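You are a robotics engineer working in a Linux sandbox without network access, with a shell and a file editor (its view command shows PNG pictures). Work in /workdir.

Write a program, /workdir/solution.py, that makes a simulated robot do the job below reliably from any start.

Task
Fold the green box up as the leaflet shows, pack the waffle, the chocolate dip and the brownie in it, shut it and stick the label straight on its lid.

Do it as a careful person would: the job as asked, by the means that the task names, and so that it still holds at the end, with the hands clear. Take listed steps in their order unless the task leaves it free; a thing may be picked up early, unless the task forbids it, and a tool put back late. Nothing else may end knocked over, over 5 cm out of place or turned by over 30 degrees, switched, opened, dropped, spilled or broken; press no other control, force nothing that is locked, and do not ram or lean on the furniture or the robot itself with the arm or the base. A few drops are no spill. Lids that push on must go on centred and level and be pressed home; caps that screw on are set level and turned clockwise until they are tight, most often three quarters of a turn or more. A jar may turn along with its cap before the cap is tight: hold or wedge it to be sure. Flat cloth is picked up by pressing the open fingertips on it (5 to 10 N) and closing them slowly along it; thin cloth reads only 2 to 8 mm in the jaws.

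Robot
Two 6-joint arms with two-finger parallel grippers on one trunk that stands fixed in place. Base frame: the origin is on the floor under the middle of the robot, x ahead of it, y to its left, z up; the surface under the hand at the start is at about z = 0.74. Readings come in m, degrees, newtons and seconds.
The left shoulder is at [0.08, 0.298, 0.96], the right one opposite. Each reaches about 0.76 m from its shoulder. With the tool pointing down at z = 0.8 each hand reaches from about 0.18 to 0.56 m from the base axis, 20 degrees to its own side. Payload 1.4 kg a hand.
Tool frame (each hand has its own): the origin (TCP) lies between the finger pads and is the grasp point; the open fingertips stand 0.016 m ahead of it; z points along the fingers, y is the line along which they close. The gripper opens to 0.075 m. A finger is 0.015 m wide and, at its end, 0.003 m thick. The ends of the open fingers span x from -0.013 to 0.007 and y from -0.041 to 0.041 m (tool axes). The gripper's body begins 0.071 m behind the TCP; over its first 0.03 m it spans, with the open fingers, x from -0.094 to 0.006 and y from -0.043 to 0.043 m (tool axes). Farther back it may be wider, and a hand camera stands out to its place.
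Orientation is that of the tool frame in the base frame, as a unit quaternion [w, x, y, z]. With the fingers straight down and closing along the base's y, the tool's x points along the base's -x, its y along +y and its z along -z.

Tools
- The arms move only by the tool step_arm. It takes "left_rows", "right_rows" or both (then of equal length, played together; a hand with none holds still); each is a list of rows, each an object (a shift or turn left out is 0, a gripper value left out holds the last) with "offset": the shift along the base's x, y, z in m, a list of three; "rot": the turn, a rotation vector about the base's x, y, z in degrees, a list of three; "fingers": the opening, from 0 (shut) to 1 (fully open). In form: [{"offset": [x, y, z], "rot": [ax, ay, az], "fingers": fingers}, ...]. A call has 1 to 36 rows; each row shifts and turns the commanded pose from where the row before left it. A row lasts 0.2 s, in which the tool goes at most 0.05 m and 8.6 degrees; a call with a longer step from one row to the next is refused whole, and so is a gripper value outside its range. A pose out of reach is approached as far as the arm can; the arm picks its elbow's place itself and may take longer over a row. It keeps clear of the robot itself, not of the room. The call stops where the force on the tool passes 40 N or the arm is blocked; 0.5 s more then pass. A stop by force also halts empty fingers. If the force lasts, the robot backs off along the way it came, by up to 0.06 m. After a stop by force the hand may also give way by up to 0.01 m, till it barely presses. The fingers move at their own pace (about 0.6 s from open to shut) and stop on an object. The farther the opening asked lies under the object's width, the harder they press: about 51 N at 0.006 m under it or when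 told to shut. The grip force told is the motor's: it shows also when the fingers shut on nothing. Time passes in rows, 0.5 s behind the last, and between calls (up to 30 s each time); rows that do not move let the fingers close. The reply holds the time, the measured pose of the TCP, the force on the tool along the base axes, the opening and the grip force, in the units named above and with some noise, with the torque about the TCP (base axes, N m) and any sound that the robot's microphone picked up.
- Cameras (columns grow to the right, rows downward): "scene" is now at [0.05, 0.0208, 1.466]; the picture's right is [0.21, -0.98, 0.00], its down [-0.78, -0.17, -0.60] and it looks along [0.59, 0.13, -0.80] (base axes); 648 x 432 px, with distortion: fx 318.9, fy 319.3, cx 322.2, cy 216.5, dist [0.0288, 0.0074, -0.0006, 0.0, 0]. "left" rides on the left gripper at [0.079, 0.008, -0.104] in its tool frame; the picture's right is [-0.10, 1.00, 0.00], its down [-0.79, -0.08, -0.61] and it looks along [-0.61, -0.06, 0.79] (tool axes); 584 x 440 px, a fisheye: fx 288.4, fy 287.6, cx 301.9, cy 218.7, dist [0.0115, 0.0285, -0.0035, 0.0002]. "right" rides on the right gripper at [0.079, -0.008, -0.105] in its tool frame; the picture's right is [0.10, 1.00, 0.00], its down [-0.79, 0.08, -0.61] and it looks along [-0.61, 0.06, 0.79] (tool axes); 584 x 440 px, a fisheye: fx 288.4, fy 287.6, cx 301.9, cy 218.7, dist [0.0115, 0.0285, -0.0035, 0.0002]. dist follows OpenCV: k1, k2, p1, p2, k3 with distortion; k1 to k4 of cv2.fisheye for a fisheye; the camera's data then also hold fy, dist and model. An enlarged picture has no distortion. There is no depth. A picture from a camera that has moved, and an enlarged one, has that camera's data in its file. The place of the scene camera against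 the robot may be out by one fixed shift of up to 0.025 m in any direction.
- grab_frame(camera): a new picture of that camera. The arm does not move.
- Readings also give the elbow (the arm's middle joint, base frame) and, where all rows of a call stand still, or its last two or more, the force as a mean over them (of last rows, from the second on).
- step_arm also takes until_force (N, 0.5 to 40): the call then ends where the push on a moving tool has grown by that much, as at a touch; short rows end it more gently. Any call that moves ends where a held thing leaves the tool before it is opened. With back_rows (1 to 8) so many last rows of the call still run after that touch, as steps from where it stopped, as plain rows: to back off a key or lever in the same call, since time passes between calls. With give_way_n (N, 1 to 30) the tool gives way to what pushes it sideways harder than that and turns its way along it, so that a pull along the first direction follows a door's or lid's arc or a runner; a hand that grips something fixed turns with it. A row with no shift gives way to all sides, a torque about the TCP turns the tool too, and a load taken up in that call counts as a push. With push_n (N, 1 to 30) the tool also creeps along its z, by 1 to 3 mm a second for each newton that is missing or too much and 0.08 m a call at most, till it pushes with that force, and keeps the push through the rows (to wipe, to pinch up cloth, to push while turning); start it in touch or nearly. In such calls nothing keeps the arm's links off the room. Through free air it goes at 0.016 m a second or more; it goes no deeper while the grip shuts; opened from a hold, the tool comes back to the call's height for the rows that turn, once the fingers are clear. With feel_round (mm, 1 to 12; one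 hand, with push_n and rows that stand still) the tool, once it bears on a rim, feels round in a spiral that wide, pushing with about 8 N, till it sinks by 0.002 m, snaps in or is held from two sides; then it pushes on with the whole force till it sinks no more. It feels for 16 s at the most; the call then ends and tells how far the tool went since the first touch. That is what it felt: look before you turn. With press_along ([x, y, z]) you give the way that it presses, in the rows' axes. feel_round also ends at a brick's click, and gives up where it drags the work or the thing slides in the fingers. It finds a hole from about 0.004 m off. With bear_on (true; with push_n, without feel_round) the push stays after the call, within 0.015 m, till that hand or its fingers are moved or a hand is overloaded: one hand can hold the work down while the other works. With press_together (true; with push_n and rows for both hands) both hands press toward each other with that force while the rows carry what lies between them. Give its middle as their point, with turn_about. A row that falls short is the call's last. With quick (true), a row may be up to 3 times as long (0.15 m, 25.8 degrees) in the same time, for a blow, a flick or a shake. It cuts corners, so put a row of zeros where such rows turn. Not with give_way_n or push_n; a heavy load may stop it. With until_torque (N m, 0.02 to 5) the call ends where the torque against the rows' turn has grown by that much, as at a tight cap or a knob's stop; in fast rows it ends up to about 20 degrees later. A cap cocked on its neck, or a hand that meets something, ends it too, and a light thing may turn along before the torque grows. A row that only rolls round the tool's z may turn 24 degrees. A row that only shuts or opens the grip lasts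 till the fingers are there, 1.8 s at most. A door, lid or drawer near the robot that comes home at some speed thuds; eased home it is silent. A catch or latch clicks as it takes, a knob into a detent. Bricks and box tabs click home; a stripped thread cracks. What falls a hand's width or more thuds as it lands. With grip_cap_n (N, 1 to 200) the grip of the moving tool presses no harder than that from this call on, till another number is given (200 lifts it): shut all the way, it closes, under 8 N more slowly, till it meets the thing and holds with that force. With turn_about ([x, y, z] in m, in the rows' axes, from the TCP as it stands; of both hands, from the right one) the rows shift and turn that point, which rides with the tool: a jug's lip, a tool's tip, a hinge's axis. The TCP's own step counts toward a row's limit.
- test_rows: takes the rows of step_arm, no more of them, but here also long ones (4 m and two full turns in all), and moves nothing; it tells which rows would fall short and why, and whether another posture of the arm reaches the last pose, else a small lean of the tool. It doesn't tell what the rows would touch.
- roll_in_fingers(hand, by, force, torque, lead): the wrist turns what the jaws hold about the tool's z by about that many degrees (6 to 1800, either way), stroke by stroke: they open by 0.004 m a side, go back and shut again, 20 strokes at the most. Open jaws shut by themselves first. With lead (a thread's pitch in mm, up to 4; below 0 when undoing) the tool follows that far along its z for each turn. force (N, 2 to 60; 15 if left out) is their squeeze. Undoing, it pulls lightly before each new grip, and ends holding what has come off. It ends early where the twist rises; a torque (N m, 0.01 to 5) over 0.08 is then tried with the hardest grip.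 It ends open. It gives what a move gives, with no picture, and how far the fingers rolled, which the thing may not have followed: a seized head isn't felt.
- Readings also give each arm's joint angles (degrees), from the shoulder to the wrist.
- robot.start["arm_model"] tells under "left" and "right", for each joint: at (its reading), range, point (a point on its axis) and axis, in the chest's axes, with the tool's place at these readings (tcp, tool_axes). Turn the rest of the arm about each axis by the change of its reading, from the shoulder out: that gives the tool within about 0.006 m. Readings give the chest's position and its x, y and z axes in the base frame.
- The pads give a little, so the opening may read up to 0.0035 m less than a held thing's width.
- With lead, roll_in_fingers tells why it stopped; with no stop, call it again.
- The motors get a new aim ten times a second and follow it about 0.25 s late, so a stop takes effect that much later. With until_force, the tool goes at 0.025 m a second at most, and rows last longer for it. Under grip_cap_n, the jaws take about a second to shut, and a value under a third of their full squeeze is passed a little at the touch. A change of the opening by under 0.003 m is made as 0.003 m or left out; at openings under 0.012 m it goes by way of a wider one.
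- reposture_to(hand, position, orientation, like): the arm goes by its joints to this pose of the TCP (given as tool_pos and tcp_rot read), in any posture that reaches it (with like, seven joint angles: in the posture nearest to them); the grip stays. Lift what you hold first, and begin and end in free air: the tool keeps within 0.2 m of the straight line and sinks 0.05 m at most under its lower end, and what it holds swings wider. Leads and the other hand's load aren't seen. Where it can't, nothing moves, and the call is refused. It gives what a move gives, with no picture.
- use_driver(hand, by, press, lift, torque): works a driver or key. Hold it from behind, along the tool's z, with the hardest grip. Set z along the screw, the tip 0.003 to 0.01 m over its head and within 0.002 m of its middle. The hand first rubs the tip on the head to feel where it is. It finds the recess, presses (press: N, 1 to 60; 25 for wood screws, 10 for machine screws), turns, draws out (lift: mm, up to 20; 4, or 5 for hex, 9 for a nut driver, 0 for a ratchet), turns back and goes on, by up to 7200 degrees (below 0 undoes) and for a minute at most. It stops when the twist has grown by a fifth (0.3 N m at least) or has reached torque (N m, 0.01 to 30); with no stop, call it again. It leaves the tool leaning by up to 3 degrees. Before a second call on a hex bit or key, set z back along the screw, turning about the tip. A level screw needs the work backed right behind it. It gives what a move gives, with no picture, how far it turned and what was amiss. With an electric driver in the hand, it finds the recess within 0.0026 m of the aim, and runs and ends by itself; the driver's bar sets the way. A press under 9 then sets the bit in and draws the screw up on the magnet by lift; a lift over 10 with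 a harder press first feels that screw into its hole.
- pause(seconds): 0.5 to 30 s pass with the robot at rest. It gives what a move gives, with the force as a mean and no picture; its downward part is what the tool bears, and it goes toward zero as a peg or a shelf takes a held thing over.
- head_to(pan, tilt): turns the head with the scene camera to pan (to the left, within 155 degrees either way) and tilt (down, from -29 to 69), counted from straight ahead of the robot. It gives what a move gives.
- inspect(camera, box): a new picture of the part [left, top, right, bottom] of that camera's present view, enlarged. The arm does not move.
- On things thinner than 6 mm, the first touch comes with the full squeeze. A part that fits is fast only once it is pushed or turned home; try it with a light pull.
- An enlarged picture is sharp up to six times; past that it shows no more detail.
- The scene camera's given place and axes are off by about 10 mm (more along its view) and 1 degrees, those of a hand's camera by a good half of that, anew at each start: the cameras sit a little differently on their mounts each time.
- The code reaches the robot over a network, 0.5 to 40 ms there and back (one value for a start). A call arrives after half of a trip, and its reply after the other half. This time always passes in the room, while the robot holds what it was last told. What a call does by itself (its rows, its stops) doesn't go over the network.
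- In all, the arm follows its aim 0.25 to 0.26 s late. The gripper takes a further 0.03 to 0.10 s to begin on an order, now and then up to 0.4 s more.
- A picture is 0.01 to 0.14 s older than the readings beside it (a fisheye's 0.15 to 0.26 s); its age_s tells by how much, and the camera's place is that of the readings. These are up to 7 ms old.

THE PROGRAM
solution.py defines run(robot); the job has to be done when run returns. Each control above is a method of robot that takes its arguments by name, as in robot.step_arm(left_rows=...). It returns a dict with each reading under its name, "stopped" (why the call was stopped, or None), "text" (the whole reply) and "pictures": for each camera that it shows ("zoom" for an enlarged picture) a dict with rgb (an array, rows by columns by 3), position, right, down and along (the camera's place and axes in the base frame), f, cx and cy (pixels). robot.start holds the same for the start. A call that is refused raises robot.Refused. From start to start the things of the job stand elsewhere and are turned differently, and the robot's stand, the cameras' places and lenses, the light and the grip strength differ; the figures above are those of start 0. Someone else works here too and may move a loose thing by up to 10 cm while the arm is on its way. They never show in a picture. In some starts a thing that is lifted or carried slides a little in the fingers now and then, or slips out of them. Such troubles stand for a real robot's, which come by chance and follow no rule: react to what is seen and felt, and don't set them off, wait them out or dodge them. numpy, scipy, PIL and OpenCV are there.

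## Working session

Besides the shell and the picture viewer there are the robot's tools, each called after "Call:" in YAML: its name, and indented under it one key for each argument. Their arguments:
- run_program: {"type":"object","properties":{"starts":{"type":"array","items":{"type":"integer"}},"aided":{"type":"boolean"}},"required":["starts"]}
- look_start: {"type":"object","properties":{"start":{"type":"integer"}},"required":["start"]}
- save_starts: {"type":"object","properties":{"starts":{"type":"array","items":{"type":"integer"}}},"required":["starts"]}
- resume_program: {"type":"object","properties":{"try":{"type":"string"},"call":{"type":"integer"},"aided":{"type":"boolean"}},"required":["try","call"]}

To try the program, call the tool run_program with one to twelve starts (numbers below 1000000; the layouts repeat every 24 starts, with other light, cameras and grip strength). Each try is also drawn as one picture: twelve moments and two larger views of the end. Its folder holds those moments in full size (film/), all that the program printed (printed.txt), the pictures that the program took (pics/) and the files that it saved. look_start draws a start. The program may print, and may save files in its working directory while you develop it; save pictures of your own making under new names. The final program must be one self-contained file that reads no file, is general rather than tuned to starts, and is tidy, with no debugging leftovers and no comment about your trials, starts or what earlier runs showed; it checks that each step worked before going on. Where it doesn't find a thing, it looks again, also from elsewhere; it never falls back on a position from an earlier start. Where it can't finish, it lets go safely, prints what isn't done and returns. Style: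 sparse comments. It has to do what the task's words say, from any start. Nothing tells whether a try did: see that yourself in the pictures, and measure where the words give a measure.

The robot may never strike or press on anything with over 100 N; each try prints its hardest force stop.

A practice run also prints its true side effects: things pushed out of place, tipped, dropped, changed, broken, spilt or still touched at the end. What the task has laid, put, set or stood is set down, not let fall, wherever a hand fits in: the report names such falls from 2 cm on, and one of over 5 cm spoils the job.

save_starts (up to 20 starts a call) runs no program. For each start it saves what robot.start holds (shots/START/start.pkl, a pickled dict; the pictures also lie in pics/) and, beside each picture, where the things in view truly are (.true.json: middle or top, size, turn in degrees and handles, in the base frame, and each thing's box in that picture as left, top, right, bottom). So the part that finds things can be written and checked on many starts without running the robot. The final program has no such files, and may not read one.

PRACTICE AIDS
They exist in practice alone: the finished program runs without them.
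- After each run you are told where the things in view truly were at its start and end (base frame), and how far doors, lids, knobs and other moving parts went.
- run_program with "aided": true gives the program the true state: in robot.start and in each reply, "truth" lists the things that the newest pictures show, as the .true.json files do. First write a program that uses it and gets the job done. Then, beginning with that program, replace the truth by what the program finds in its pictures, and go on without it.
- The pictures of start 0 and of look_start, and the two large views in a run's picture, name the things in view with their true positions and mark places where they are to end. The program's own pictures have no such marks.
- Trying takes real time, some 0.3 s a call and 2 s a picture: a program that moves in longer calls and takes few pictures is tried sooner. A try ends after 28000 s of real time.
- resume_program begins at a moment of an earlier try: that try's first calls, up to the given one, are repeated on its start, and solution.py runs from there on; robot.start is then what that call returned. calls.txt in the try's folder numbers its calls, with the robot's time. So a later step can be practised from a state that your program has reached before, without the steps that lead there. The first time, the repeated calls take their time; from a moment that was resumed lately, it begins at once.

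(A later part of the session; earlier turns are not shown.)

View /workdir/tmp/out.jpg

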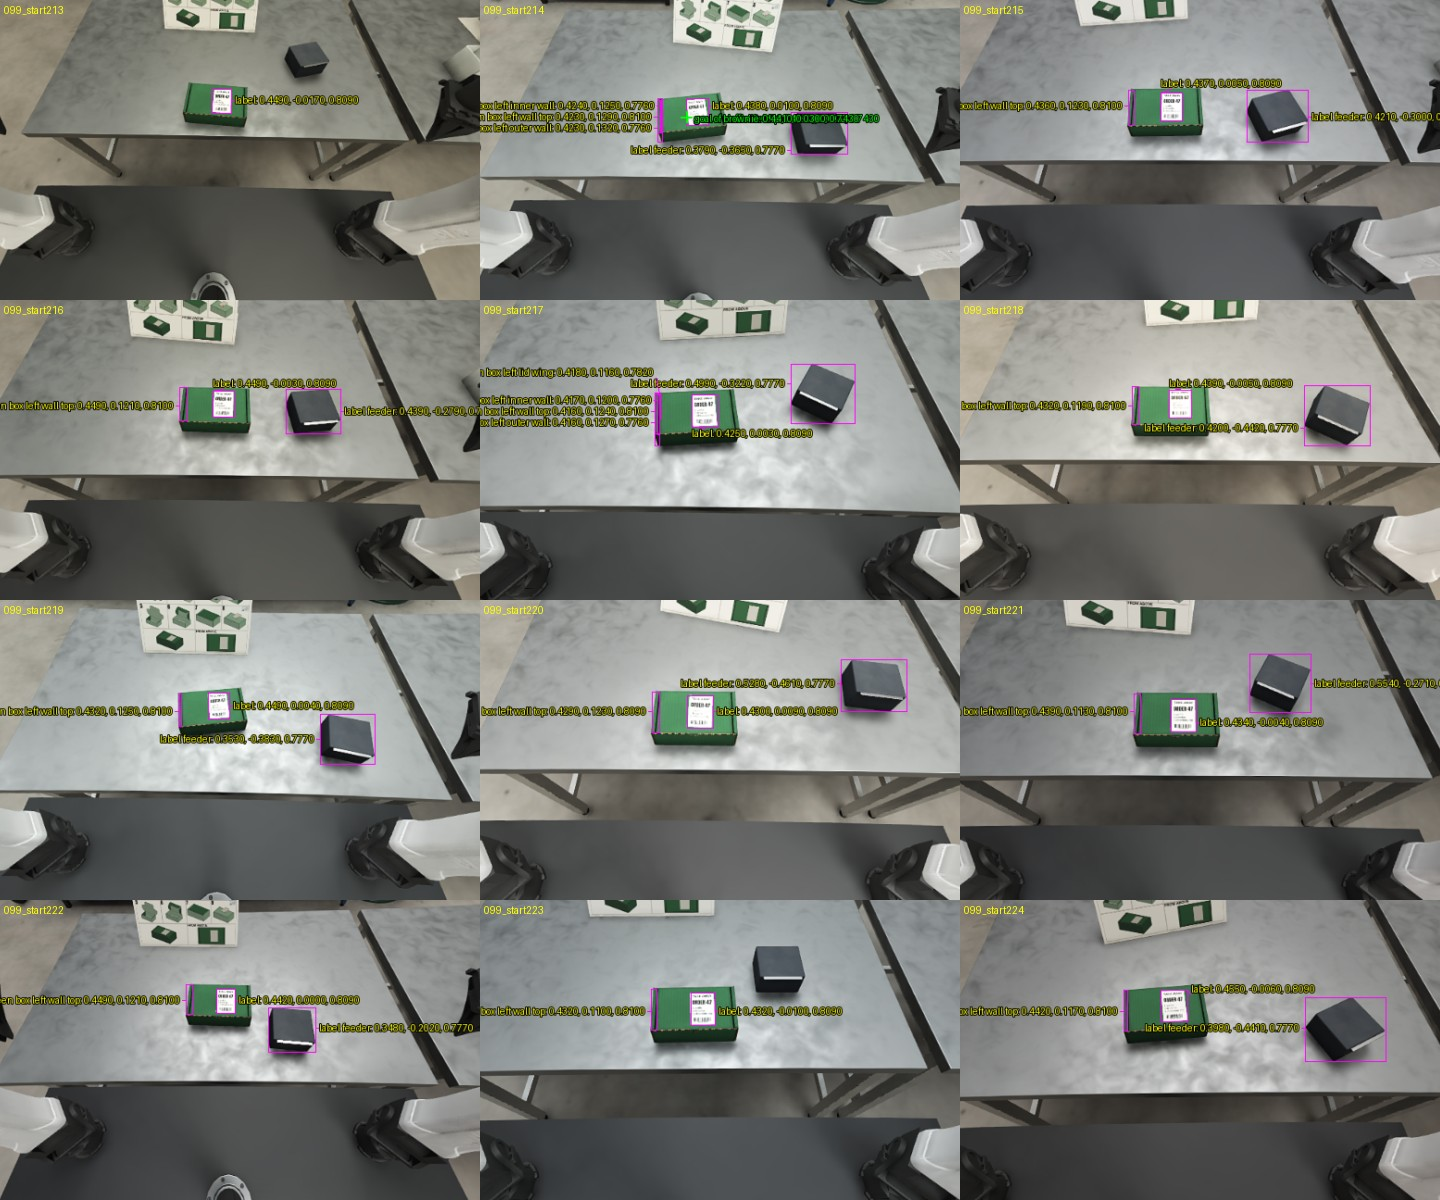

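```bash
cd /workdir && ls runs/099_start217/pics | wc -l; ls runs/099_start217/pics | grep -v json | tr '\n' ' ' | cut -c1-2500; echo; grep -v step_arm runs/099_start217/calls.txt | awk '{printf "%s:%s:%s ", $1,$2,substr($4,1,4)}' | cut -c1-3000; echo; cat exp/eye.py
```

```text
224
000_left.png 000_right.png 000_scene.png 003_scene.png 005_left.png 008_left.png 010_left.png 012_left.png 015_left.png 017_left.png 019_left.png 022_left.png 024_left.png 028_right.png 031_right.png 033_right.png 035_right.png 038_right.png 040_right.png 042_right.png 045_right.png 047_right.png 050_scene.png 051_zoom.png 052_zoom.png 053_scene.png 057_left.png 084_zoom.png 085_scene.png 103_scene.png 104_zoom.png 105_scene.png 117_scene.png 118_zoom.png 119_scene.png 123_left.png 155_zoom.png 156_scene.png 167_scene.png 168_zoom.png 169_scene.png 175_zoom.png 191_zoom.png 206_zoom.png 217_zoom.png 223_zoom.png 243_zoom.png 256_zoom.png 271_zoom.png 283_zoom.png 294_zoom.png 309_zoom.png 322_zoom.png 337_zoom.png 352_zoom.png 361_zoom.png 373_zoom.png 395_zoom.png 398_zoom.png 400_zoom.png 432_zoom.png 444_zoom.png 479_zoom.png 487_zoom.png 495_zoom.png 496_zoom.png 497_zoom.png 498_scene.png 501_left.png 534_zoom.png 535_scene.png 536_zoom.png 537_zoom.png 538_zoom.png 539_scene.png 544_left.png 572_zoom.png 573_scene.png 574_zoom.png 575_zoom.png 576_zoom.png 577_scene.png 580_left.png 582_zoom.png 583_scene.png 586_left.png 588_zoom.png 589_scene.png 594_left.png 623_zoom.png 624_scene.png 625_zoom.png 626_zoom.png 634_zoom.png 638_zoom.png 649_zoom.png 664_zoom.png 669_zoom.png 678_zoom.png 690_zoom.png 709_zoom.png 738_zoom.png 751_zoom.png 783_zoom.png 792_zoom.png 794_zoom.png 795_zoom.png 796_scene.png 823_right.png 831_right.png 852_zoom.png 853_zoom.png 

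2:4.4:head 3:4.4:grab 5:8.4:grab 7:10.3:grab 9:12.1:grab 11:14.3:grab 13:16.2:grab 15:18.2:grab 17:20.3:grab 19:22.4:grab 21:24.7:grab 24:33.1:grab 26:35.1:grab 28:36.9:grab 30:39.0:grab 32:41.0:grab 34:42.9:grab 36:44.9:grab 38:46.9:grab 40:49.4:grab 42:54.4:grab 43:56.4:insp 44:56.4:insp 45:56.5:grab 48:62.2:grab 71:89.2:insp 72:89.3:grab 86:114.7:grab 87:115.0:insp 88:115.1:grab 98:131.2:grab 99:131.6:insp 100:131.7:grab 103:139.3:grab 131:175.3:insp 132:175.4:grab 142:191.4:grab 143:191.8:insp 144:191.8:grab 150:201.9:insp 164:226.8:insp 177:245.6:insp 187:265.5:insp 192:278.3:insp 210:309.6:insp 222:332.2:insp 236:358.5:insp 247:379.1:insp 257:395.6:insp 271:423.9:insp 283:447.0:insp 297:474.4:insp 311:501.9:insp 319:519.7:insp 330:537.4:insp 351:572.7:insp 354:576.2:insp 356:578.1:insp 386:629.2:insp 387:630.1:test 398:644.3:insp 431:698.3:insp 432:698.4:test 439:708.3:insp 447:719.0:insp 448:719.1:insp 449:719.1:insp 450:719.2:grab 453:726.1:grab 485:778.1:insp 486:778.2:grab 487:779.0:insp 488:779.1:insp 489:779.1:insp 490:779.2:grab 495:786.8:grab 522:823.5:insp 523:823.6:grab 524:824.3:insp 525:824.4:insp 526:824.4:insp 527:824.5:grab 530:828.8:grab 532:830.8:insp 533:830.9:grab 536:835.1:grab 538:837.4:insp 539:837.4:grab 544:844.5:grab 572:883.0:insp 573:883.1:grab 574:884.0:insp 575:884.0:insp 576:884.1:test 583:894.3:insp 587:898.3:insp 598:923.2:insp 612:948.7:insp 617:955.6:insp 618:955.7:test 626:966.9:insp 637:992.2:insp 656:1023.8:insp 684:1073.8:insp 696:1105.2:insp 727:1169.4:insp 736:1196.1:insp 738:1208.9:insp 739:1209.3:insp 740:1209.5:grab 741:1213.8:test 742:1213.8:test 743:1213.9:test 744:1213.9:test 745:1214.0:test 746:1214.1:test 747:1214.1:test 748:1214.2:test 749:1214.2:test 750:1214.3:test 751:1214.3:test 752:1214.4:test 753:1214.4:test 754:1214.5:test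 755:1214.5:test 756:1214.6:test 757:1214.6:test 758:1214.7:test 759:1214.8:test 760:1214.8:test 761:1214.9:test 762:1214.9:test 763:1215.0:test 764:1215.0:test 767:1220.1:grab 775:1232.0:grab 776:1232.2:test 777:1232.3:test 778:1232.3:test 796:1262.8:insp 797:1263.0:insp 

STEPS='get_bearings survey choose_place arrange fold_left fold_right lock_sides turn_for_packing pack_food fold_wings shut_lid stick_label'.split()
TALL=[[-200,-160,0],[200,-160,0],[-190,130,260],[190,130,260]]
def things_line():
    return ' '.join('%s%s,%.0f,t%s'%(k[0],np.round(np.array(t['centre'])*1000).astype(int).tolist(),t['yaw'],t['tilt']) for k,t in Dev.truth.items() if k in ('waffle','brownie','chocolate dip','label'))
def record(j,view,tag,**more):
    Dev.k=getattr(Dev,'k',0)+1
    d=dict(tag=tag,rgb=cv2.imencode('.png',view.rgb)[1],view={k:getattr(view,k) for k in ('T','f','c','model','dist','size')},B=j.B,angles=dict(j.angles),truth=Dev.truth,known=dict(Dev.known),call=Dev.n,toff=getattr(j,'toff',np.eye(4)),arms=[(a.T,a.width,a.chain.frames(a.q)[1]) for a in j.arms],before=(j.B,dict(j.angles)),locked=set(j.locked),**more)
    pickle.dump(d,open('v%03d_%03d.pkl'%(Dev.n,Dev.k),'wb'))
def mmxy(F): return np.round(F[:2,3]*1000).astype(int).tolist()
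class Aided(Job):
    def trace(j,tag='',arm=None):
        note(tag,things_line() if tag.split(' ')[0] in 'gripped set touch pulled over laid off pinned'.split() or tag=='pushed' else truth_line(),arm_line(j,[arm]) if arm else '')
    def trace_route(j,arm,n,spare,rooms):
        if n or spare<0: note('route',arm.hand,'via',n,'spare %.0f'%(spare*1000),'least %.0f'%(rooms.min()*1000))
    def mark(j,name): ckpt(j,name)
    def trace_sight(j,view,groups,B,A,there,missing):
        err=''
        if 'green box' in Dev.truth:
            if not hasattr(j,'toff'): j.toff=j.B@inv(true_B()); note('toff',j.toff[:3,3]*1000,'%.1f'%wrap(yaw_of(j.B)-yaw_of(true_B())))
            Bt=j.toff@true_B(); e=np.r_[(B[:2,3]-Bt[:2,3])*1000,wrap(yaw_of(B)-yaw_of(Bt))]
            if np.abs(e).max()>2.2: err='ERR%s'%np.round(e).astype(int).tolist()
        T={n:Dev.truth[k]['now'] for k,n in NAMES.items() if k in Dev.truth}; S={n:SHORT[k] for k,n in NAMES.items()}
        shown=['%s=%.0f'%(S[n],A[n])+('/%.0f'%T[n] if n in T and (abs(T[n]-A[n])>3 or n in ' '.join(groups)) else '')+'!'*int(n in T and abs(T[n]-A[n])>9) for n in CREASES if n not in j.locked and (abs(A[n])>2 or abs(T.get(n,0))>9)]
        note('look',','.join(groups),mmxy(B),'%.0f'%yaw_of(B),err,*shown,'ROCKED'*bool(A.get('rocked')),'%.0f/%.0f'%(there,missing),'' if there>40+1.5*missing else 'BAD')
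        record(j,view,'look',groups=groups,after=(B,A))
    def off(j,k,F):
        if k not in Dev.truth or not hasattr(j,'toff'): return ''
        t=Dev.truth[k]; G=j.toff@pose(t['centre'],rz(t['yaw']))
        return 'e%.0f/%.0f'%(1000*np.linalg.norm(G[:2,3]-F[:2,3]),wrap(2*(yaw_of(G)-yaw_of(F)))/2*(k[0]!='c'))
    def trace_survey(j,view,label):
        note('survey',*['%s%s,%.0f %s'%(k[0],mmxy(F),yaw_of(F),j.off(k,F)) for k,F in {**j.food,**({} if label is None else {'label':label})}.items()],'packed',*[n[0] for n in j.packed])
        record(j,view,'survey')
    def trace_close(j,view,name,step,F):
        G=j.label if name=='label' else j.as_reached(name,j.food[name])
        note('close',name,'%.2f'%step,np.round((F[:3,3]-G[:3,3])*1000),'%.1f'%wrap(yaw_of(F)-yaw_of(G))); record(j,view,'close '+name,guess=G)
    def trace_top(j,view,x):
        note('top %.2f'%x,things_line()); record(j,view,'top')
def experiment(j):
    j.attempt=0
    try:
        for name in STEPS[STEPS.index(globals().get('FROM','get_bearings')):STEPS.index(globals().get('TO','stick_label'))+1]:
            note('==',name,'cpu %.0f'%time.process_time()); j.persist(getattr(j,name)); ckpt(j,name)
        note('DONE')
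    except Trouble as e: note('GAVE UP',e)
    if j.B is not None: snap(j,'end',TALL,arms=[]); note('things',things_line())
```

View /workdir/runs/099_start217/film.png

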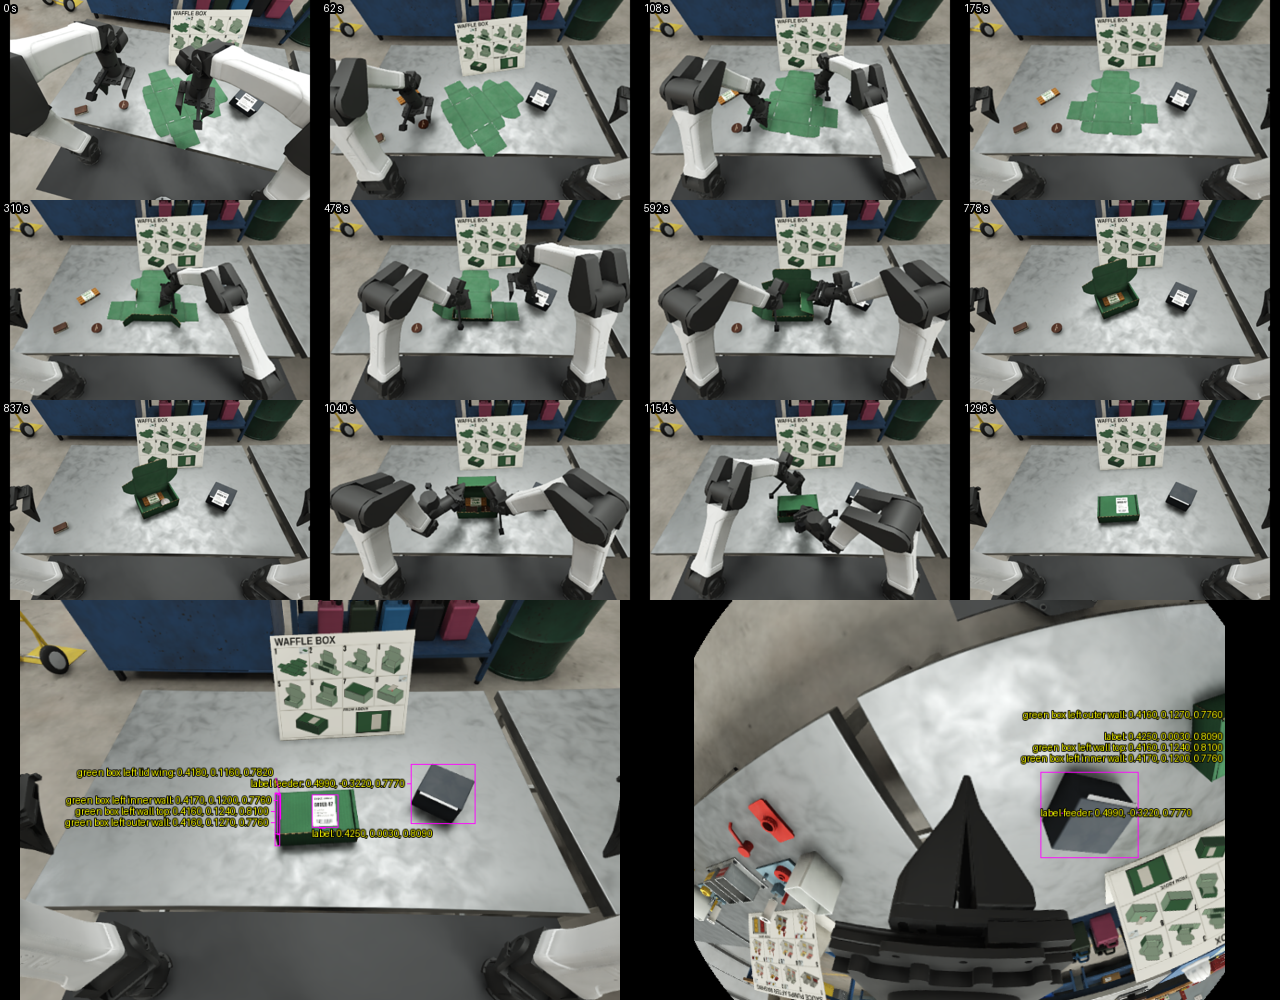

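```bash
cd /workdir && python3 - <<'P'
import cv2,numpy as np
d='runs/099_start217/pics/'
ims=[cv2.resize(cv2.imread(d+n+'.png'),(584,440)) for n in '580_left 586_left 594_left 574_zoom 623_zoom 625_zoom'.split()]
cv2.imwrite('tmp/out.jpg',np.vstack([np.hstack(ims[:3]),np.hstack(ims[3:])]))
P
grep -h -A2 "gripped brownie" runs/09[478]*/log.txt | grep -v route | grep -v "^--" | sed -E 's/w\[.*b\[/b[/; s/l\[[^ ]* [^ ]* [^ ]* //' | grep "gripped\|set down" | cut -c1-150 | head -90
```

```text
[512] gripped brownie b[370, 347, 749],-104,t1 l tip [-340.5   34.9   10.9] err [0.9 1.1 1.5] F [-2. -0. -0.] g4.9 w55
[527] set down b[453, 51, 754],-66,t1 l tip [-36.  -12.4   5.6] err [-0.   2.3 -0.4] F [ 1. -0. -2.] g4.2 w55
[85] gripped brownie b[472, 228, 748],-140,t0 l tip [-325.9  -48.7    5.9] err [-0.1  0.5  2.2] F [ 0. -0. -0.] g3.3 w57
[96] set down b[565, 294, 748],-140,t0 l tip [-417.6   17.4    5.1] err [ 2.2 -0.2 -0.6] F [ 2. -4.  1.] g3.3 w57
[587] gripped brownie b[566, 295, 748],-140,t0 l tip [-195.8  196.4    6. ] err [0.1 1.5 1.6] F [ 1.  4. -0.] g3.6 w56
[601] set down b[440, 57, 751],-66,t0 l tip [-33.4 -15.5   7.1] err [ 2.6 -0.8  1. ] F [-2. -3.  3.] g4.3 w56
[209] gripped brownie b[735, 362, 748],-5,t0 l tip [-298.6  318.4    3.3] err [-1.5 -0.1 -1.1] F [-0.  2.  0.] g6.0 w35
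[228] set down b[577, 325, 749],-3,t0 l tip [-263.7  156.8    5.2] err [-0.6  1.3 -1.2] F [-1. -3.  0.] g5.2 w35
[626] gripped brownie b[515, 285, 748],-1,t0 l tip [-253.8  211.2    9.7] err [1.9 2.8 4.1] F [-1.  1. -0.] g12.3 w0
[661] gripped brownie b[515, 285, 748],-1,t0 l tip [-235.7  148.3    2.7] err [ 0.6  0.1 -1.4] F [1. 4. 0.] g3.7 w55
[674] set down b[440, 42, 754],-68,t1 l tip [-35.3 -15.8   6.1] err [ 0.7 -1.   0.1] F [-1. -1. -1.] g3.8 w55
[567] gripped brownie b[319, 316, 748],173,t0 l tip [-336.8  -27.     5.5] err [-1.1  1.8  1.1] F [0. 1. 0.] g3.9 w56
[578] set down b[438, 47, 753],111,t1 l tip [-38.  -15.5   4.4] err [-2.  -0.7 -1.7] F [ 3.  2. -0.] g4.3 w56
[89] gripped brownie b[450, 238, 748],65,t0 l tip [-165.4 -201.6    1.9] err [-0.4 -0.6  0.4] F [-1. -0. -0.] g5.5 w36
[98] set down b[439, 383, 748],62,t0 l tip [-261.9 -309.     3.6] err [0.3 0.  2.2] F [-1. -1.  6.] g6.7 w36
[529] gripped brownie b[439, 382, 749],61,t0 l tip [-357.    95.3   10.9] err [-0.5 -1.3  0.9] F [-1. -0.  0.] g3.8 w55
[543] set down b[454, 42, 755],110,t1 l tip [-36.3 -12.1   6.2] err [-0.3  2.6  0.1] F [-1. -1. -1.] g3.8 w55
[178] gripped brownie b[393, 341, 748],44,t0 l tip [-223.8 -153.     4. ] err [-0.5  2.   3.2] F [-1. -0.  0.] g3.1 w39
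[183] set down b[395, 359, 748],43,t0 l tip [-240.  -161.1    2.7] err [-0.8 -0.6  1.3] F [ 1. -1.  3.] g2.5 w39
[769] gripped brownie b[395, 359, 748],43,t0 l tip [-346.3   35.2    6.1] err [-0.8  0.9  2.7] F [-1.  1.  0.] g2.5 w57
[784] set down b[465, 53, 753],111,t2 l tip [-35.6 -15.    6.4] err [ 0.4 -0.2  0.3] F [-5. -3.  0.] g2.8 w57
[583] gripped brownie b[397, 412, 749],41,t0 l tip [-372.5   88.8    4.8] err [1.2 1.6 1.1] F [-0.  0. -0.] g2.3 w57
[597] set down b[441, 57, 754],114,t1 l tip [-36.9 -13.5   7. ] err [-0.9  1.3  1. ] F [-3. -3.  0.] g2.6 w57
[456] gripped brownie b[341, 336, 748],54,t0 l tip [-336.9    5.2   11.1] err [-0.8 -1.1  1.5] F [0. 2. 1.] g4.1 w55
[469] set down b[443, 48, 752],113,t2 l tip [-35.9 -14.4   6.1] err [0.1 0.4 0.1] F [-3. -3.  0.] g4.5 w55
[521] gripped brownie b[512, 361, 749],20,t0 l tip [-307.9  163.5    5. ] err [-1.4  1.   0.5] F [ 1.  2. -0.] g3.9 w56
[534] set down b[457, 43, 756],-67,t2 l tip [-34.7 -14.8   5.8] err [ 1.3  0.  -0.2] F [-4. -2.  2.] g4.4 w56
[579] gripped brownie b[329, 293, 748],-73,t0 l tip [-313.6  -33.5    1.3] err [ 0.5 -0.3  1.1] F [-0. -0.  0.] g2.5 w57
[592] set down b[446, 40, 752],-69,t0 l tip [-34.6 -16.3   5.7] err [ 1.4 -1.5 -0.4] F [-4. -3.  1.] g2.9 w57
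[202] gripped brownie b[737, 361, 748],-5,t1 l tip [-293.9  319.     7.8] err [-0.5  0.8  0.6] F [ 0. -0.  2.] g4.6 w36
[211] set down b[600, 326, 748],-31,t1 l tip [-259.3  177.8    8.6] err [-1.1  0.3  2.1] F [-0. -4.  3.] g5.4 w36
[604] gripped brownie b[599, 327, 748],-33,t0 l tip [-234.1  238.1   -0.3] err [-1.4 -2.  -3.5] F [3. 6. 0.] g2.7 w58
[617] set down b[446, 48, 757],-67,t1 l tip [-36.7 -15.2   5. ] err [-0.7 -0.4 -1.1] F [ 3.  1. -2.] g3.9 w55
[485] gripped brownie b[373, 419, 748],159,t0 l tip [-387.7   89.3   15.6] err [-0.9  2.1  1.5] F [0. 1. 1.] g3.9 w55
[499] set down b[435, 63, 751],116,t0 l tip [-35.8 -15.2   6.3] err [ 0.2 -0.4  0.2] F [-1. -2.  4.] g4.3 w55
[59] gripped brownie b[465, 333, 749],28,t1 l tip [348.5 -77.3   1.5] err [-0.4 -2.9  0.8] F [-1. -2. -0.] g3.1 w39
[68] set down b[402, 392, 748],29,t0 l tip [429.3 -44.2   1.7] err [ 0.1 -1.6  0.3] F [1. 3. 3.] g3.1 w39
[688] gripped brownie b[404, 393, 748],29,t0 l tip [-372.6   67.4    6.5] err [1.7 2.2 0.9] F [-1.  1. -0.] g2.6 w57
[704] set down b[451, 51, 751],-69,t0 l tip [-34.9 -15.6   5.5] err [ 1.1 -0.8 -0.5] F [-4. -3.  0.] g2.9 w57
[508] gripped brownie b[338, 397, 748],169,t0 l tip [-407.7   24.7    9.8] err [-0.1 -0.8  0.5] F [1. 2. 0.] g3.2 w57
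[518] set down b[453, 46, 754],113,t2 l tip [-33.5 -14.8   6.6] err [ 2.5 -0.1  0.5] F [ 3.  1. -1.] g2.7 w57
[112] gripped brownie b[258, 511, 748],-57,t0 l tip [-450.9 -179.6    3.5] err [ 2.8 -3.5 -0.1] F [-1. -0. -1.] g3.3 w40
[120] set down b[301, 516, 748],-57,t0 l tip [-458.6 -136.5    0.5] err [ 0.7 -1.1 -0.9] F [ 2. -3.  4.] g2.2 w40
[495] gripped brownie b[300, 515, 748],-58,t0 l tip [-518.1   46.3   17.4] err [ 0.1 -1.3  1.4] F [-0.  2. -0.] g3.8 w56
[508] set down b[449, 56, 753],-66,t1 l tip [-34.  -15.5   5.4] err [ 2.  -0.7 -0.7] F [ 3.  2. -0.] g3.5 w56
[60] gripped brownie b[620, 247, 748],57,t0 l tip [-305.6  221.8    6.5] err [-0.4  1.7  3.8] F [0. 1. 0.] g3.0 w39
[70] set down b[605, 288, 748],56,t0 l tip [-346.6  206.5    6.2] err [-0.5  1.1  1.6] F [-1. -4.  3.] g2.9 w39
[210] gripped brownie b[605, 289, 748],57,t0 l tip [-242.5  184.8    4. ] err [0.  1.3 2.9] F [1. 1. 1.] g3.7 w55
[219] set down b[485, 490, 748],56,t0 l tip [-443.2   60.6    5. ] err [0.1 0.5 1.9] F [ 1. -3.  0.] g3.1 w55
[642] gripped brownie b[484, 487, 748],56,t0 l tip [-424.3  191.3    6.7] err [ 0.1 -0.1 -1. ] F [-0.  1.  1.] g3.3 w56
[653] set down b[444, 49, 753],112,t2 l tip [-36.3 -15.9   5.1] err [-0.3 -1.1 -1. ] F [-3. -2.  1.] g3.9 w56
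[563] gripped brownie b[275, 313, 748],22,t0 l tip [-341.8  -78.2    2.5] err [ 1.1 -0.3  0.3] F [ 1.  2. -0.] g3.5 w57
[575] set down b[438, 49, 751],-70,t0 l tip [-34.  -15.3   6.1] err [ 2.  -0.5  0.1] F [-3. -4.  1.] g3.2 w57
[120] gripped brownie b[420, 200, 748],178,t0 l tip [-233.9  141.7    4.7] err [-0.1  0.6  2.1] F [-1. -1.  0.] g3.2 w57
[131] set down b[504, 369, 748],179,t0 l tip [-307.5  316.8    5. ] err [1.  0.2 1.9] F [-2. -5.  2.] g3.6 w57
[564] gripped brownie b[502, 369, 748],180,t0 l tip [-302.7  174.3    8.9] err [-0.4 -1.1  2.2] F [ 0.  1. -1.] g3.5 w57
[578] set down b[435, 51, 752],113,t1 l tip [-35.1 -17.1   5.9] err [ 0.9 -2.3 -0.1] F [-4. -2.  1.] g4.2 w57
[496] gripped brownie b[407, 444, 749],128,t0 l tip [-415.4   97.3    5.6] err [-0.7  1.7  0.5] F [-0.  0. -0.] g3.7 w55
[509] set down b[448, 49, 753],111,t1 l tip [-34.7 -14.7   5.2] err [ 1.3  0.  -0.8] F [-3. -3. -0.] g3.9 w55
[555] gripped brownie b[276, 526, 748],-28,t0 l tip [-532.3   20.    12.2] err [ 1.4 -1.6 -0.1] F [-1.  1. -0.] g3.4 w56
[567] set down b[446, 58, 753],-67,t1 l tip [-34.7 -15.7   6.3] err [ 1.3 -0.9  0.2] F [-3. -3.  1.] g3.9 w56
[106] gripped brownie b[579, 411, 748],15,t0 l tip [-287.   149.3    0.3] err [-1.2 -0.  -2.1] F [-0.  1.  2.] g2.8 w56
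[115] set down b[366, 427, 748],44,t0 l tip [-300.4  -69.3    1.2] err [-1.2  2.6 -0.2] F [-1.  2. -0.] g3.8 w56
[601] gripped brownie b[368, 429, 749],44,t1 l tip [-418.9   51.6   11.6] err [0.3 1.  3. ] F [-0. -0. -1.] g2.7 w57
[611] set down b[449, 51, 751],-69,t0 l tip [-34.3 -15.9   7.3] err [ 1.7 -1.1  1.2] F [-2. -4.  1.] g3.0 w57
[57] gripped brownie b[400, 296, 748],110,t0 l tip [-333.2  -29.1    0.8] err [-0.5  0.6 -0.3] F [-0.  0.  0.] g5.2 w37
[65] set down b[392, 369, 748],109,t0 l tip [-404.7  -46.     1.8] err [ 1.2 -1.6  0.4] F [ 0. -1.  4.] g5.8 w37
[491] gripped brownie b[393, 368, 748],108,t0 l tip [-351.4   58.1    9. ] err [0.6 2.  1.9] F [-1. -0. -0.] g2.6 w57
[501] set down b[441, 49, 752],111,t1 l tip [-35.9 -15.2   6.5] err [ 0.1 -0.4  0.5] F [-2. -2.  1.] g2.5 w57
[67] gripped brownie b[438, 278, 748],-5,t0 l tip [-305.    61.3    6.2] err [0.3 2.4 2.9] F [0. 2. 1.] g3.6 w56
[74] set down b[403, 366, 748],-3,t0 l tip [-395.6   31.5    3.8] err [-0.8 -1.8  0.7] F [ 1. -4.  5.] g4.4 w56
[566] gripped brownie b[403, 368, 748],-4,t0 l tip [-350.2   66.1    0.2] err [-1.6  0.1 -0.7] F [1. 2. 0.] g2.8 w57
[580] set down b[443, 47, 754],-69,t1 l tip [-33.9 -15.8   6.6] err [ 2.1 -1.   0.6] F [-1. -2. -1.] g3.2 w57
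[86] gripped brownie b[372, 346, 748],-104,t0 l tip [-302.2  -59.7    2.9] err [0.2 1.8 2.1] F [-1.  1. -0.] g4.1 w38
[93] set down b[369, 368, 748],-105,t0 l tip [-324.3  -62.9    2.8] err [ 1.3 -0.8  1.4] F [ 1. -3.  4.] g4.6 w38
[529] gripped brownie b[371, 369, 749],-106,t1 l tip [-358.2   47.8    8.9] err [-0.1  2.3  1.5] F [ 1. -0.  0.] g3.1 w56
[543] set down b[443, 50, 753],-67,t1 l tip [-36.9 -14.7   4.8] err [-0.9  0.1 -1.2] F [-0. -0.  2.] g3.2 w56
[485] gripped brownie b[295, 272, 748],-160,t0 l tip [-300.8  -82.4   11.1] err [-1.3 -0.6  1.3] F [1. 1. 2.] g3.6 w55
[502] set down b[450, 47, 753],-69,t1 l tip [-36.8 -15.8   5.9] err [-0.8 -1.1 -0.1] F [-3. -2.  0.] g3.6 w55
[82] gripped brownie b[471, 228, 749],-140,t0 l tip [-323.7  -50.2    4.6] err [ 0.5  0.7 -0.4] F [-0.  1.  0.] g3.9 w55
[92] set down b[583, 296, 749],-139,t0 l tip [-424.    34.     4.8] err [ 0.3 -0.6 -1.6] F [-0. -0.  1.] g4.5 w55
[581] gripped brownie b[582, 296, 748],-138,t0 l tip [-206.5  205.7    0.1] err [-0.2  0.7  0.7] F [ 1.  5. -0.] g3.1 w56
[593] set down b[442, 49, 757],-68,t2 l tip [-34.  -14.9   6.7] err [ 2.  -0.1  0.7] F [-1. -1.  1.] g2.8 w56
[197] gripped brownie b[736, 359, 748],-4,t0 l tip [-290.6  329.7   21.9] err [-0.7  6.2  9.4] F [-0. -0. -2.] g0.1 w0
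[238] gripped brownie b[740, 360, 755],-5,t1 l tip [-291.8  329.3   23.7] err [-1.2  4.3 11.8] F [-0. -0. -2.] g5.2 w36
[253] set down b[606, 349, 748],-33,t0 l tip [-282.4  189.8   15.2] err [-0.9  7.8  8.7] F [-1. -1.  7.] g5.8 w36
[638] gripped brownie b[608, 348, 748],-34,t0 l tip [-252.7  259.9    9. ] err [-0.2  2.3  3.7] F [ 0. -2.  1.] g3.4 w55
[654] set down b[441, 43, 751],-67,t0 l tip [-35.6 -16.7   6. ] err [ 0.4 -1.9 -0. ] F [4. 1. 1.] g3.9 w55
[496] gripped brownie b[373, 418, 748],159,t0 l tip [-388.5   87.3   13.7] err [ 1.4 -1.1  1.3] F [1. 2. 0.] g3.8 w54
[510] set down b[430, 62, 751],115,t0 l tip [-37.3 -16.8   7.3] err [-1.3 -2.   1.3] F [-1. -2.  2.] g3.7 w54
```

View /workdir/tmp/out.jpg

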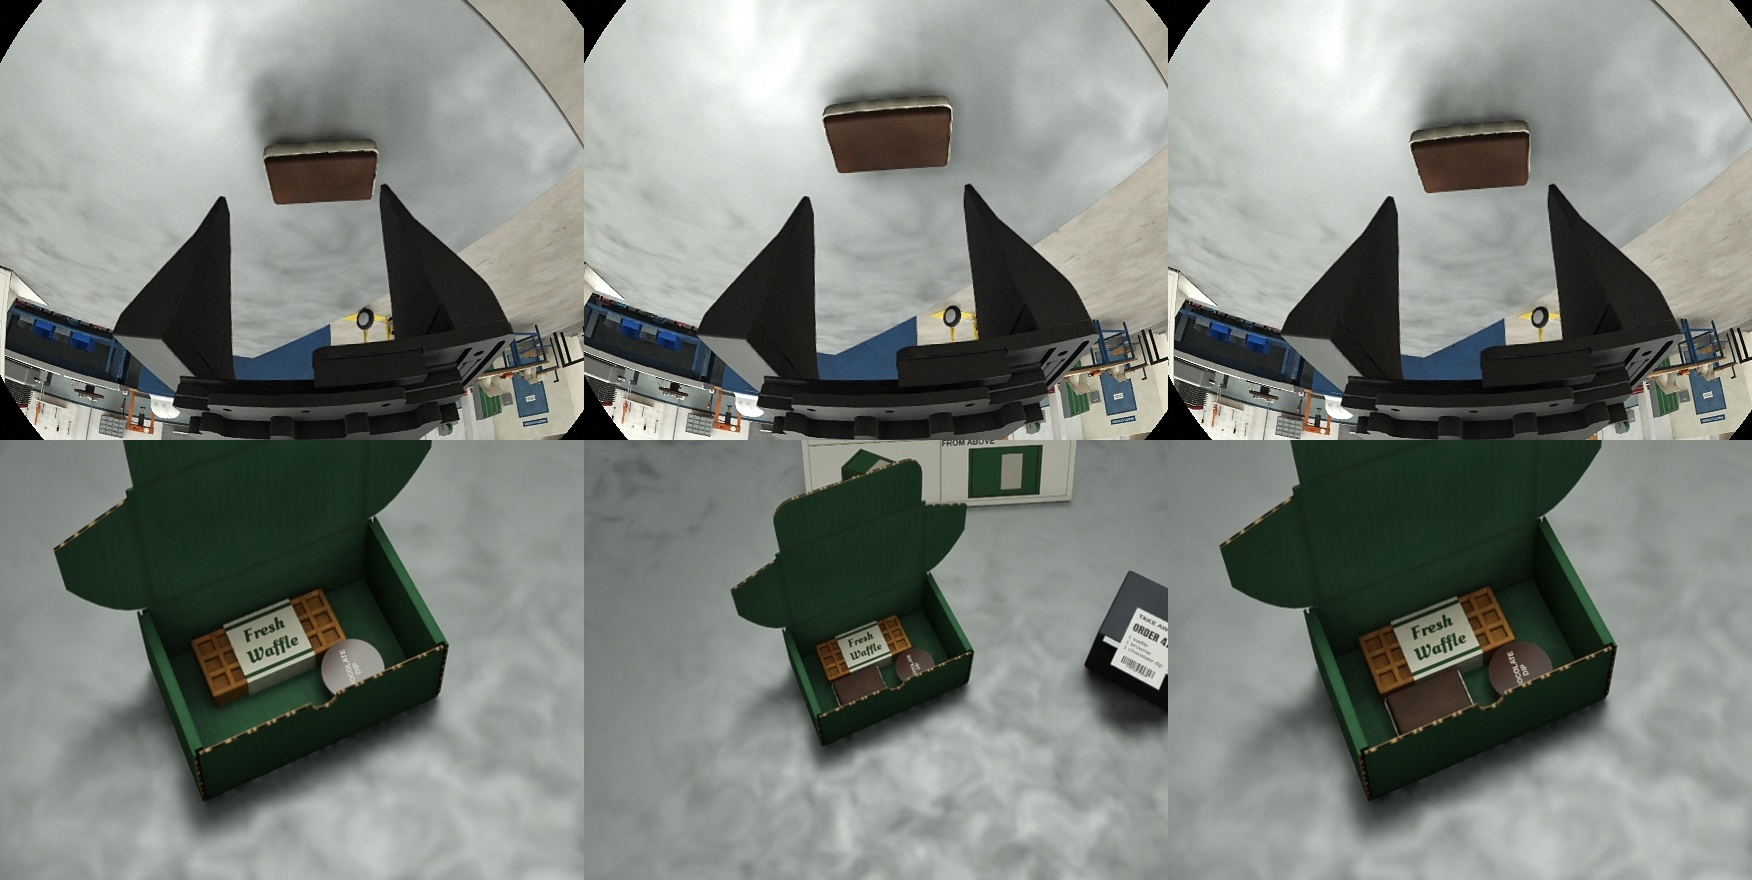

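```bash
cd /workdir && sed -n 544,573p runs/099_start217/calls.txt | awk '{printf "%s:%.1f(%s) ", $1,$2-p,substr($4,1,4); p=$2}'; echo; grep -n "def grip" -A22 src/20_arm.py; cat > solution.py <<'P'
def run(robot):
    s = robot.start
    print({k: s[k] for k in s if k.startswith("left_") and "joint" not in k}, s.get("stopped"))
P
```

```text
544:844.5(grab) 545:1.0(step) 546:0.9(step) 547:1.5(step) 548:0.9(step) 549:0.9(step) 550:1.5(step) 551:1.3(step) 552:0.9(step) 553:2.1(step) 554:1.1(step) 555:1.3(step) 556:4.7(step) 557:0.9(step) 558:0.9(step) 559:0.9(step) 560:0.9(step) 561:1.0(step) 562:2.6(step) 563:0.9(step) 564:0.9(step) 565:1.5(step) 566:0.9(step) 567:1.1(step) 568:0.9(step) 569:1.3(step) 570:2.3(step) 571:3.4(step) 572:0.0(insp) 573:0.1(grab) 
392:    def grip(self, arm, fingers, **options):
393-        for _ in range(3):
394-            before = arm.width
395-            self.send({arm: [(arm.told, fingers)] * 3}, **options)
396-            if abs(arm.width - before) < 0.002 or abs(arm.width - fingers * OPEN) < 0.004:
397-                break
```

Call:
resume_program:
  try: "099_start217"
  call: 555

```text
start 217: the program ran to its end; ended at 858 s after 0 calls; force stops 0; side effects: box brownie broken; box brownie is still touched; picture: runs/100_start217/film.png
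truly, at the start (base frame, m): green box middle [0.412, 0.06, 0.741], turned -147.0 degrees; waffle middle [0.518, 0.432, 0.749], turned 133.0 degrees; green box inside top [0.414, 0.056, 0.743], turned -147.0 degrees; chocolate dip middle [0.34, 0.303, 0.748], turned 6.0 degrees; brownie middle [0.26, 0.512, 0.748], turned -56.0 degrees; label middle [0.467, -0.302, 0.815], turned -122.0 degrees; green box right wall top middle [0.264, -0.034, 0.741], turned to 0.0 degrees (shut 90.0, open 0.0); green box right outer wall middle [0.296, -0.014, 0.741], turned to 0.0 degrees (shut 90.0, open 0.0); green box right inner wall middle [0.234, -0.054, 0.741], turned to 0.0 degrees (shut 90.0, open 0.0); green box right back ear middle [0.355, -0.088, 0.741], turned to 0.0 degrees (shut 90.0, open 0.0); green box right front ear middle [0.254, 0.07, 0.741], turned to -0.0 degrees (shut 90.0, open 0.0); green box front wall middle [0.36, 0.14, 0.741], turned to 0.0 degrees (shut 90.0, open 0.0); green box left front ear middle [0.468, 0.208, 0.741], turned to -0.0 degrees (shut 90.0, open 0.0); green box back wall middle [0.463, -0.021, 0.741], turned to -0.0 degrees (shut 90.0, open 0.0); green box right lid wing middle [0.415, -0.164, 0.741], turned to 0.0 degrees (shut 90.0, open 0.0); green box lid middle [0.514, -0.1, 0.741], turned to -0.0 degrees (shut 90.0, open 0.0)
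truly, at the end (base frame, m): green box middle [0.475, 0.033, 0.741], turned -65.0 degrees; waffle middle [0.499, 0.053, 0.752], turned -65.0 degrees; green box inside top [0.479, 0.035, 0.743], turned -65.0 degrees; chocolate dip middle [0.473, -0.016, 0.753], turned 19.0 degrees; brownie middle [0.324, 0.518, 0.777], turned -59.0 degrees; label middle [0.467, -0.302, 0.815], turned -122.0 degrees; label feeder middle [0.499, -0.322, 0.777], turned -122.0 degrees; green box left lid wing middle [0.483, 0.166, 0.87], turned to -0.3 degrees (shut 90.0, open 0.0); green box left outer wall middle [0.432, 0.127, 0.776], turned to 89.6 degrees (shut 90.0, open 0.0); green box left wall top middle [0.433, 0.124, 0.809], turned to 90.7 degrees (shut 90.0, open 0.0); green box left inner wall middle [0.435, 0.12, 0.776], turned to 88.7 degrees (shut 90.0, open 0.0); green box left front ear middle [0.402, 0.109, 0.775], turned to 89.5 degrees (shut 90.0, open 0.0)
truly, parts that move: green box right wall top turns from 90 (shut) to 0 (open) degrees: 0 at the start, -0.1 to 98.6 on the way, 88.1 at the end; green box right outer wall turns from 90 (shut) to 0 (open) degrees: 0 at the start, 0 to 90.8 on the way, 89.6 at the end; green box right inner wall turns from 90 (shut) to 0 (open) degrees: 0 at the start, -0.5 to 110.1 on the way, 91.2 at the end; green box right back ear turns from 90 (shut) to 0 (open) degrees: 0 at the start, 0 to 172 on the way, 89.5 at the end; green box right front ear turns from 90 (shut) to 0 (open) degrees: -0 at the start, -78.9 to 172 on the way, 89.5 at the end; green box front wall turns from 90 (shut) to 0 (open) degrees: 0 at the start, 0 to 162.1 on the way, 89.3 at the end; green box left front ear turns from 90 (shut) to 0 (open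) degrees: -0 at the start, -78.9 to 172 on the way, 89.5 at the end; green box back wall turns from 90 (shut) to 0 (open) degrees: -0 at the start, -0 to 92.2 on the way, 89.3 at the end
{'left_tool_pos': [0.3196, 0.5188, 0.7909], 'left_tcp_rot': [0.141, -0.255, 0.956, 0.019], 'left_wrist_force': [0.0, -1.0, -2.3], 'left_ft_torque': [0.03, 0.01, 0.03], 'left_grip_width': 0.0582, 'left_grasp_force': 2.8, 'left_elbow': [0.1559, 0.384, 1.2012]} None
```

```bash
cd /workdir && sed -n 100,132p runs/099_start217/calls.txt | awk '{printf "%s:%.1f(%s) ", $1,$2-p,substr($4,1,4); p=$2}'; echo; sed -n 440,560p final_099.py
```

```text
100:131.7(grab) 101:5.7(step) 102:1.9(step) 103:0.0(grab) 104:1.0(step) 105:0.9(step) 106:1.5(step) 107:0.9(step) 108:1.0(step) 109:0.9(step) 110:1.6(step) 111:1.3(step) 112:0.9(step) 113:0.9(step) 114:3.8(step) 115:1.1(step) 116:1.3(step) 117:1.1(step) 118:0.9(step) 119:0.9(step) 120:0.9(step) 121:1.0(step) 122:0.9(step) 123:0.9(step) 124:1.5(step) 125:1.4(step) 126:1.4(step) 127:1.4(step) 128:1.3(step) 129:1.5(step) 130:3.8(step) 131:0.0(insp) 132:0.1(grab) 
        """The command that brings the tool to T and has it push there with the force `load`."""
        q, miss = self.solve(T, self.aim)
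        if miss > 0.001:
            q = self.nearest(T, self.aim, 0.35)
            d, a = gap(self.true_pose(q), T)
            if d > 0.012 or a > 20:
                raise Trouble("a place is out of the %s arm's reach" % self.hand)
        strain = self.chain.jacobian(q)[1].T @ np.r_[load, np.cross(T[:3, :3] @ self.contact, load)]
        strain *= min(1.0, MOST_LEAD / (gap(self.chain.fk(q), self.chain.fk(q + (SOFTNESS + SAG) * strain))[0] + 1e-9))
        change = q - self.aim + 0.5 * SOFTNESS * (strain - self.strain)
        self.way = np.clip(self.way + np.clip(change / np.radians(0.1), -ease, ease), -1, 1)
        self.trim = self.trim * np.exp(-np.abs(q - self.aim) / np.radians(8))
        self.aim, self.goal, self.load, self.strain = q, T, load, strain
        return self.command()

    def correct(self):
        """Shift the command so that joints stuck short of their aim get there."""
        error = self.aim - PLAY * self.way + SAG * self.strain - self.q
        off = np.abs(error) > np.radians([0.08, 0.08, 0.08, 0.2, 0.2, 0.4])
        turning = off & (error * self.way < 0.5 * np.abs(error))
        self.trim = np.clip(self.trim + np.where(off, error, 0) * np.where(turning, 0.0, 1.0), -0.03, 0.03)
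        self.trim = np.where(turning, 0.5 * self.trim - 0.15 * FRICTION * np.sign(error), self.trim)
        self.way = np.where(off, np.sign(error), self.way)
        return self.command()

    def eased(self, T, axis, elbow=50):
        """T, leaned about this axis through the fingertips as far as it takes to keep the elbow bent."""
        tip, start = apply(T, TIP), np.r_[self.aim[0], 0.9, 1.3, 0.7, self.aim[4:]]
        for lean in range(0, 40, 2):
            leaned = hinge(tip, axis, np.radians(lean)) @ T
            q, miss = self.solve(leaned, start)
            if miss < 0.001 and q[2] > np.radians(elbow):
                break
        return leaned

    def nearest(self, T, q, shy=1.0):
        """Motor angles well inside their ranges that bring the tool to T's place, turned as nearly like it as can be."""
        shift = self.offsets + SAG * self.gravity(q)
        margin = shy * np.radians([[3, 3, 26, 5, 4, 3], [3, 3, 4, 7, 4, 3]]) + [shift, -shift]
        return self.chain.ik(inv(self.base) @ T, q + shift, margin, 0.03)[0] - shift

    def route(self, stops):
        """Joint angles along straight lines through free air, bent where the joints can't follow them."""
        path, A = [self.aim], self.goal
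        for B in stops:
            last, turns = self.nearest(B, self.posture(B)), path[-1:]
            for T in line(A, B, 0.04, 7.0):
                turns.append(self.nearest(T, turns[-1]))
            if np.abs(turns[-1] - last).max() > 0.2 or np.abs(np.diff(turns, axis=0)).max() > 0.35:
                turns = np.linspace(path[-1], last, int(np.abs(last - path[-1]).max() / 0.1) + 2)
            path += list(turns[1:])
            A = self.true_pose(path[-1])
        return path[1:]

    def posture(self, T):
        """A first guess at the joints for T."""
        x, y, _ = T[:3, 3] - 0.15 * T[:3, 2] - self.chain.points[0]
        turn = np.arctan2(y, x)
        out, across = rz(np.degrees(turn))[:, :2].T @ T[:3, 2]
        q = np.r_[self.side * turn, 0.7, 1.5, 0.9 - np.arctan2(out, -T[2, 2]), np.arccos(self.side * across), 0]
        R = self.chain.fk(q)[:3, :3].T @ T[:3, :3]
        q[5] = self.side * np.arctan2(R[1, 0], R[0, 0])
        return self.chain.ik(T, np.clip(q, self.chain.low, self.chain.high))[0]

    def balls(self, q):
        T, P, _ = self.chain.frames(q)
        return np.r_[apply(T, BALLS[:-3, :3]), P[3:5], [(3 * P[3] + P[2]) / 4]]

    def hull(self, q):
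        """Centres and radii of balls that enclose the hand and the forearm."""
        T, P, A = self.chain.frames(q)
        arm = [P[4] - self.side * d * A[4] for d in (0, 0.025, 0.05)] + [P[3] + k * (P[2] - P[3]) for k in (0, 0.2, 0.4)]
        return np.r_[apply(T, HULL[:, :3]), arm, apply(T, self.cargo)], np.r_[HULL[:, 3], [0.036] * 3, [0.046] * 3, [0.012] * len(self.cargo)]

    def room(self, q, obstacles):
        centres, radii = self.hull(q)
        return obstacles.query(centres)[0] - radii

    def comfort(self, T, q=None):
        """Joints for T, and the least room (degrees or mm) to the joints' ends, the trunk and the table."""
        q, miss = self.solve(T, self.posture(T) if q is None else q)
        if miss > 0.001:
            return q, -10 - 1000 * miss
        x, y, z = self.balls(q).T
        trunk = np.minimum(beyond(x - 0.224, z - 0.911), beyond(np.hypot(x - 0.065, np.abs(y) - 0.3) - 0.118, z - 1.064))
        joints = np.degrees(np.minimum(q - self.chain.low, self.chain.high - q)) - [0, 0, 25, 0, 12, 0]
        return q, min(joints.min(), 1000 * (trunk - BALLS[:, 3]).min() - 10, 1000 * (z[-3:].min() - TABLE) - 45,
                      1000 * (apply(T, HAND[np.abs(HAND[:, 2]) > 0.05])[:, 2].min() - TABLE) - 3)

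    def restart(self, reply):
        """After a stop the robot aims at where the arm is."""
        self.told, self.aim = read_pose(reply, self.hand), self.q.copy()
        self.way, self.trim, self.strain, self.load = np.zeros(6), np.zeros(6), np.zeros(6), np.zeros(3)
        self.goal = self.T

    def reaches(self, poses, q=None):
        q = self.aim if q is None else q
        for T in poses:
            q, miss = self.solve(T, q)
            if miss > 0.001:
                return None
        return q


def line(A, B, step=0.03, turn=6.0):
    d, a = gap(A, B)
    n = int(max(1, np.ceil(d / step), np.ceil(a / turn)))
    return [blend(A, B, (i + 1) / n) for i in range(n)]


def through(A, poses, step=0.03, turn=6.0):
    path = []
    for B in poses:
        path += line(A, B, step, turn)
        A = B
    return path


def ramp(points, steps):
    """These tuples of numbers joined up, with no change larger than `steps`; the first is left out."""
    return [p for a, b in zip(points, points[1:]) for p in np.linspace(a, b, int(np.abs(np.subtract(b, a) / steps).max()) + 2)[1:]]
```

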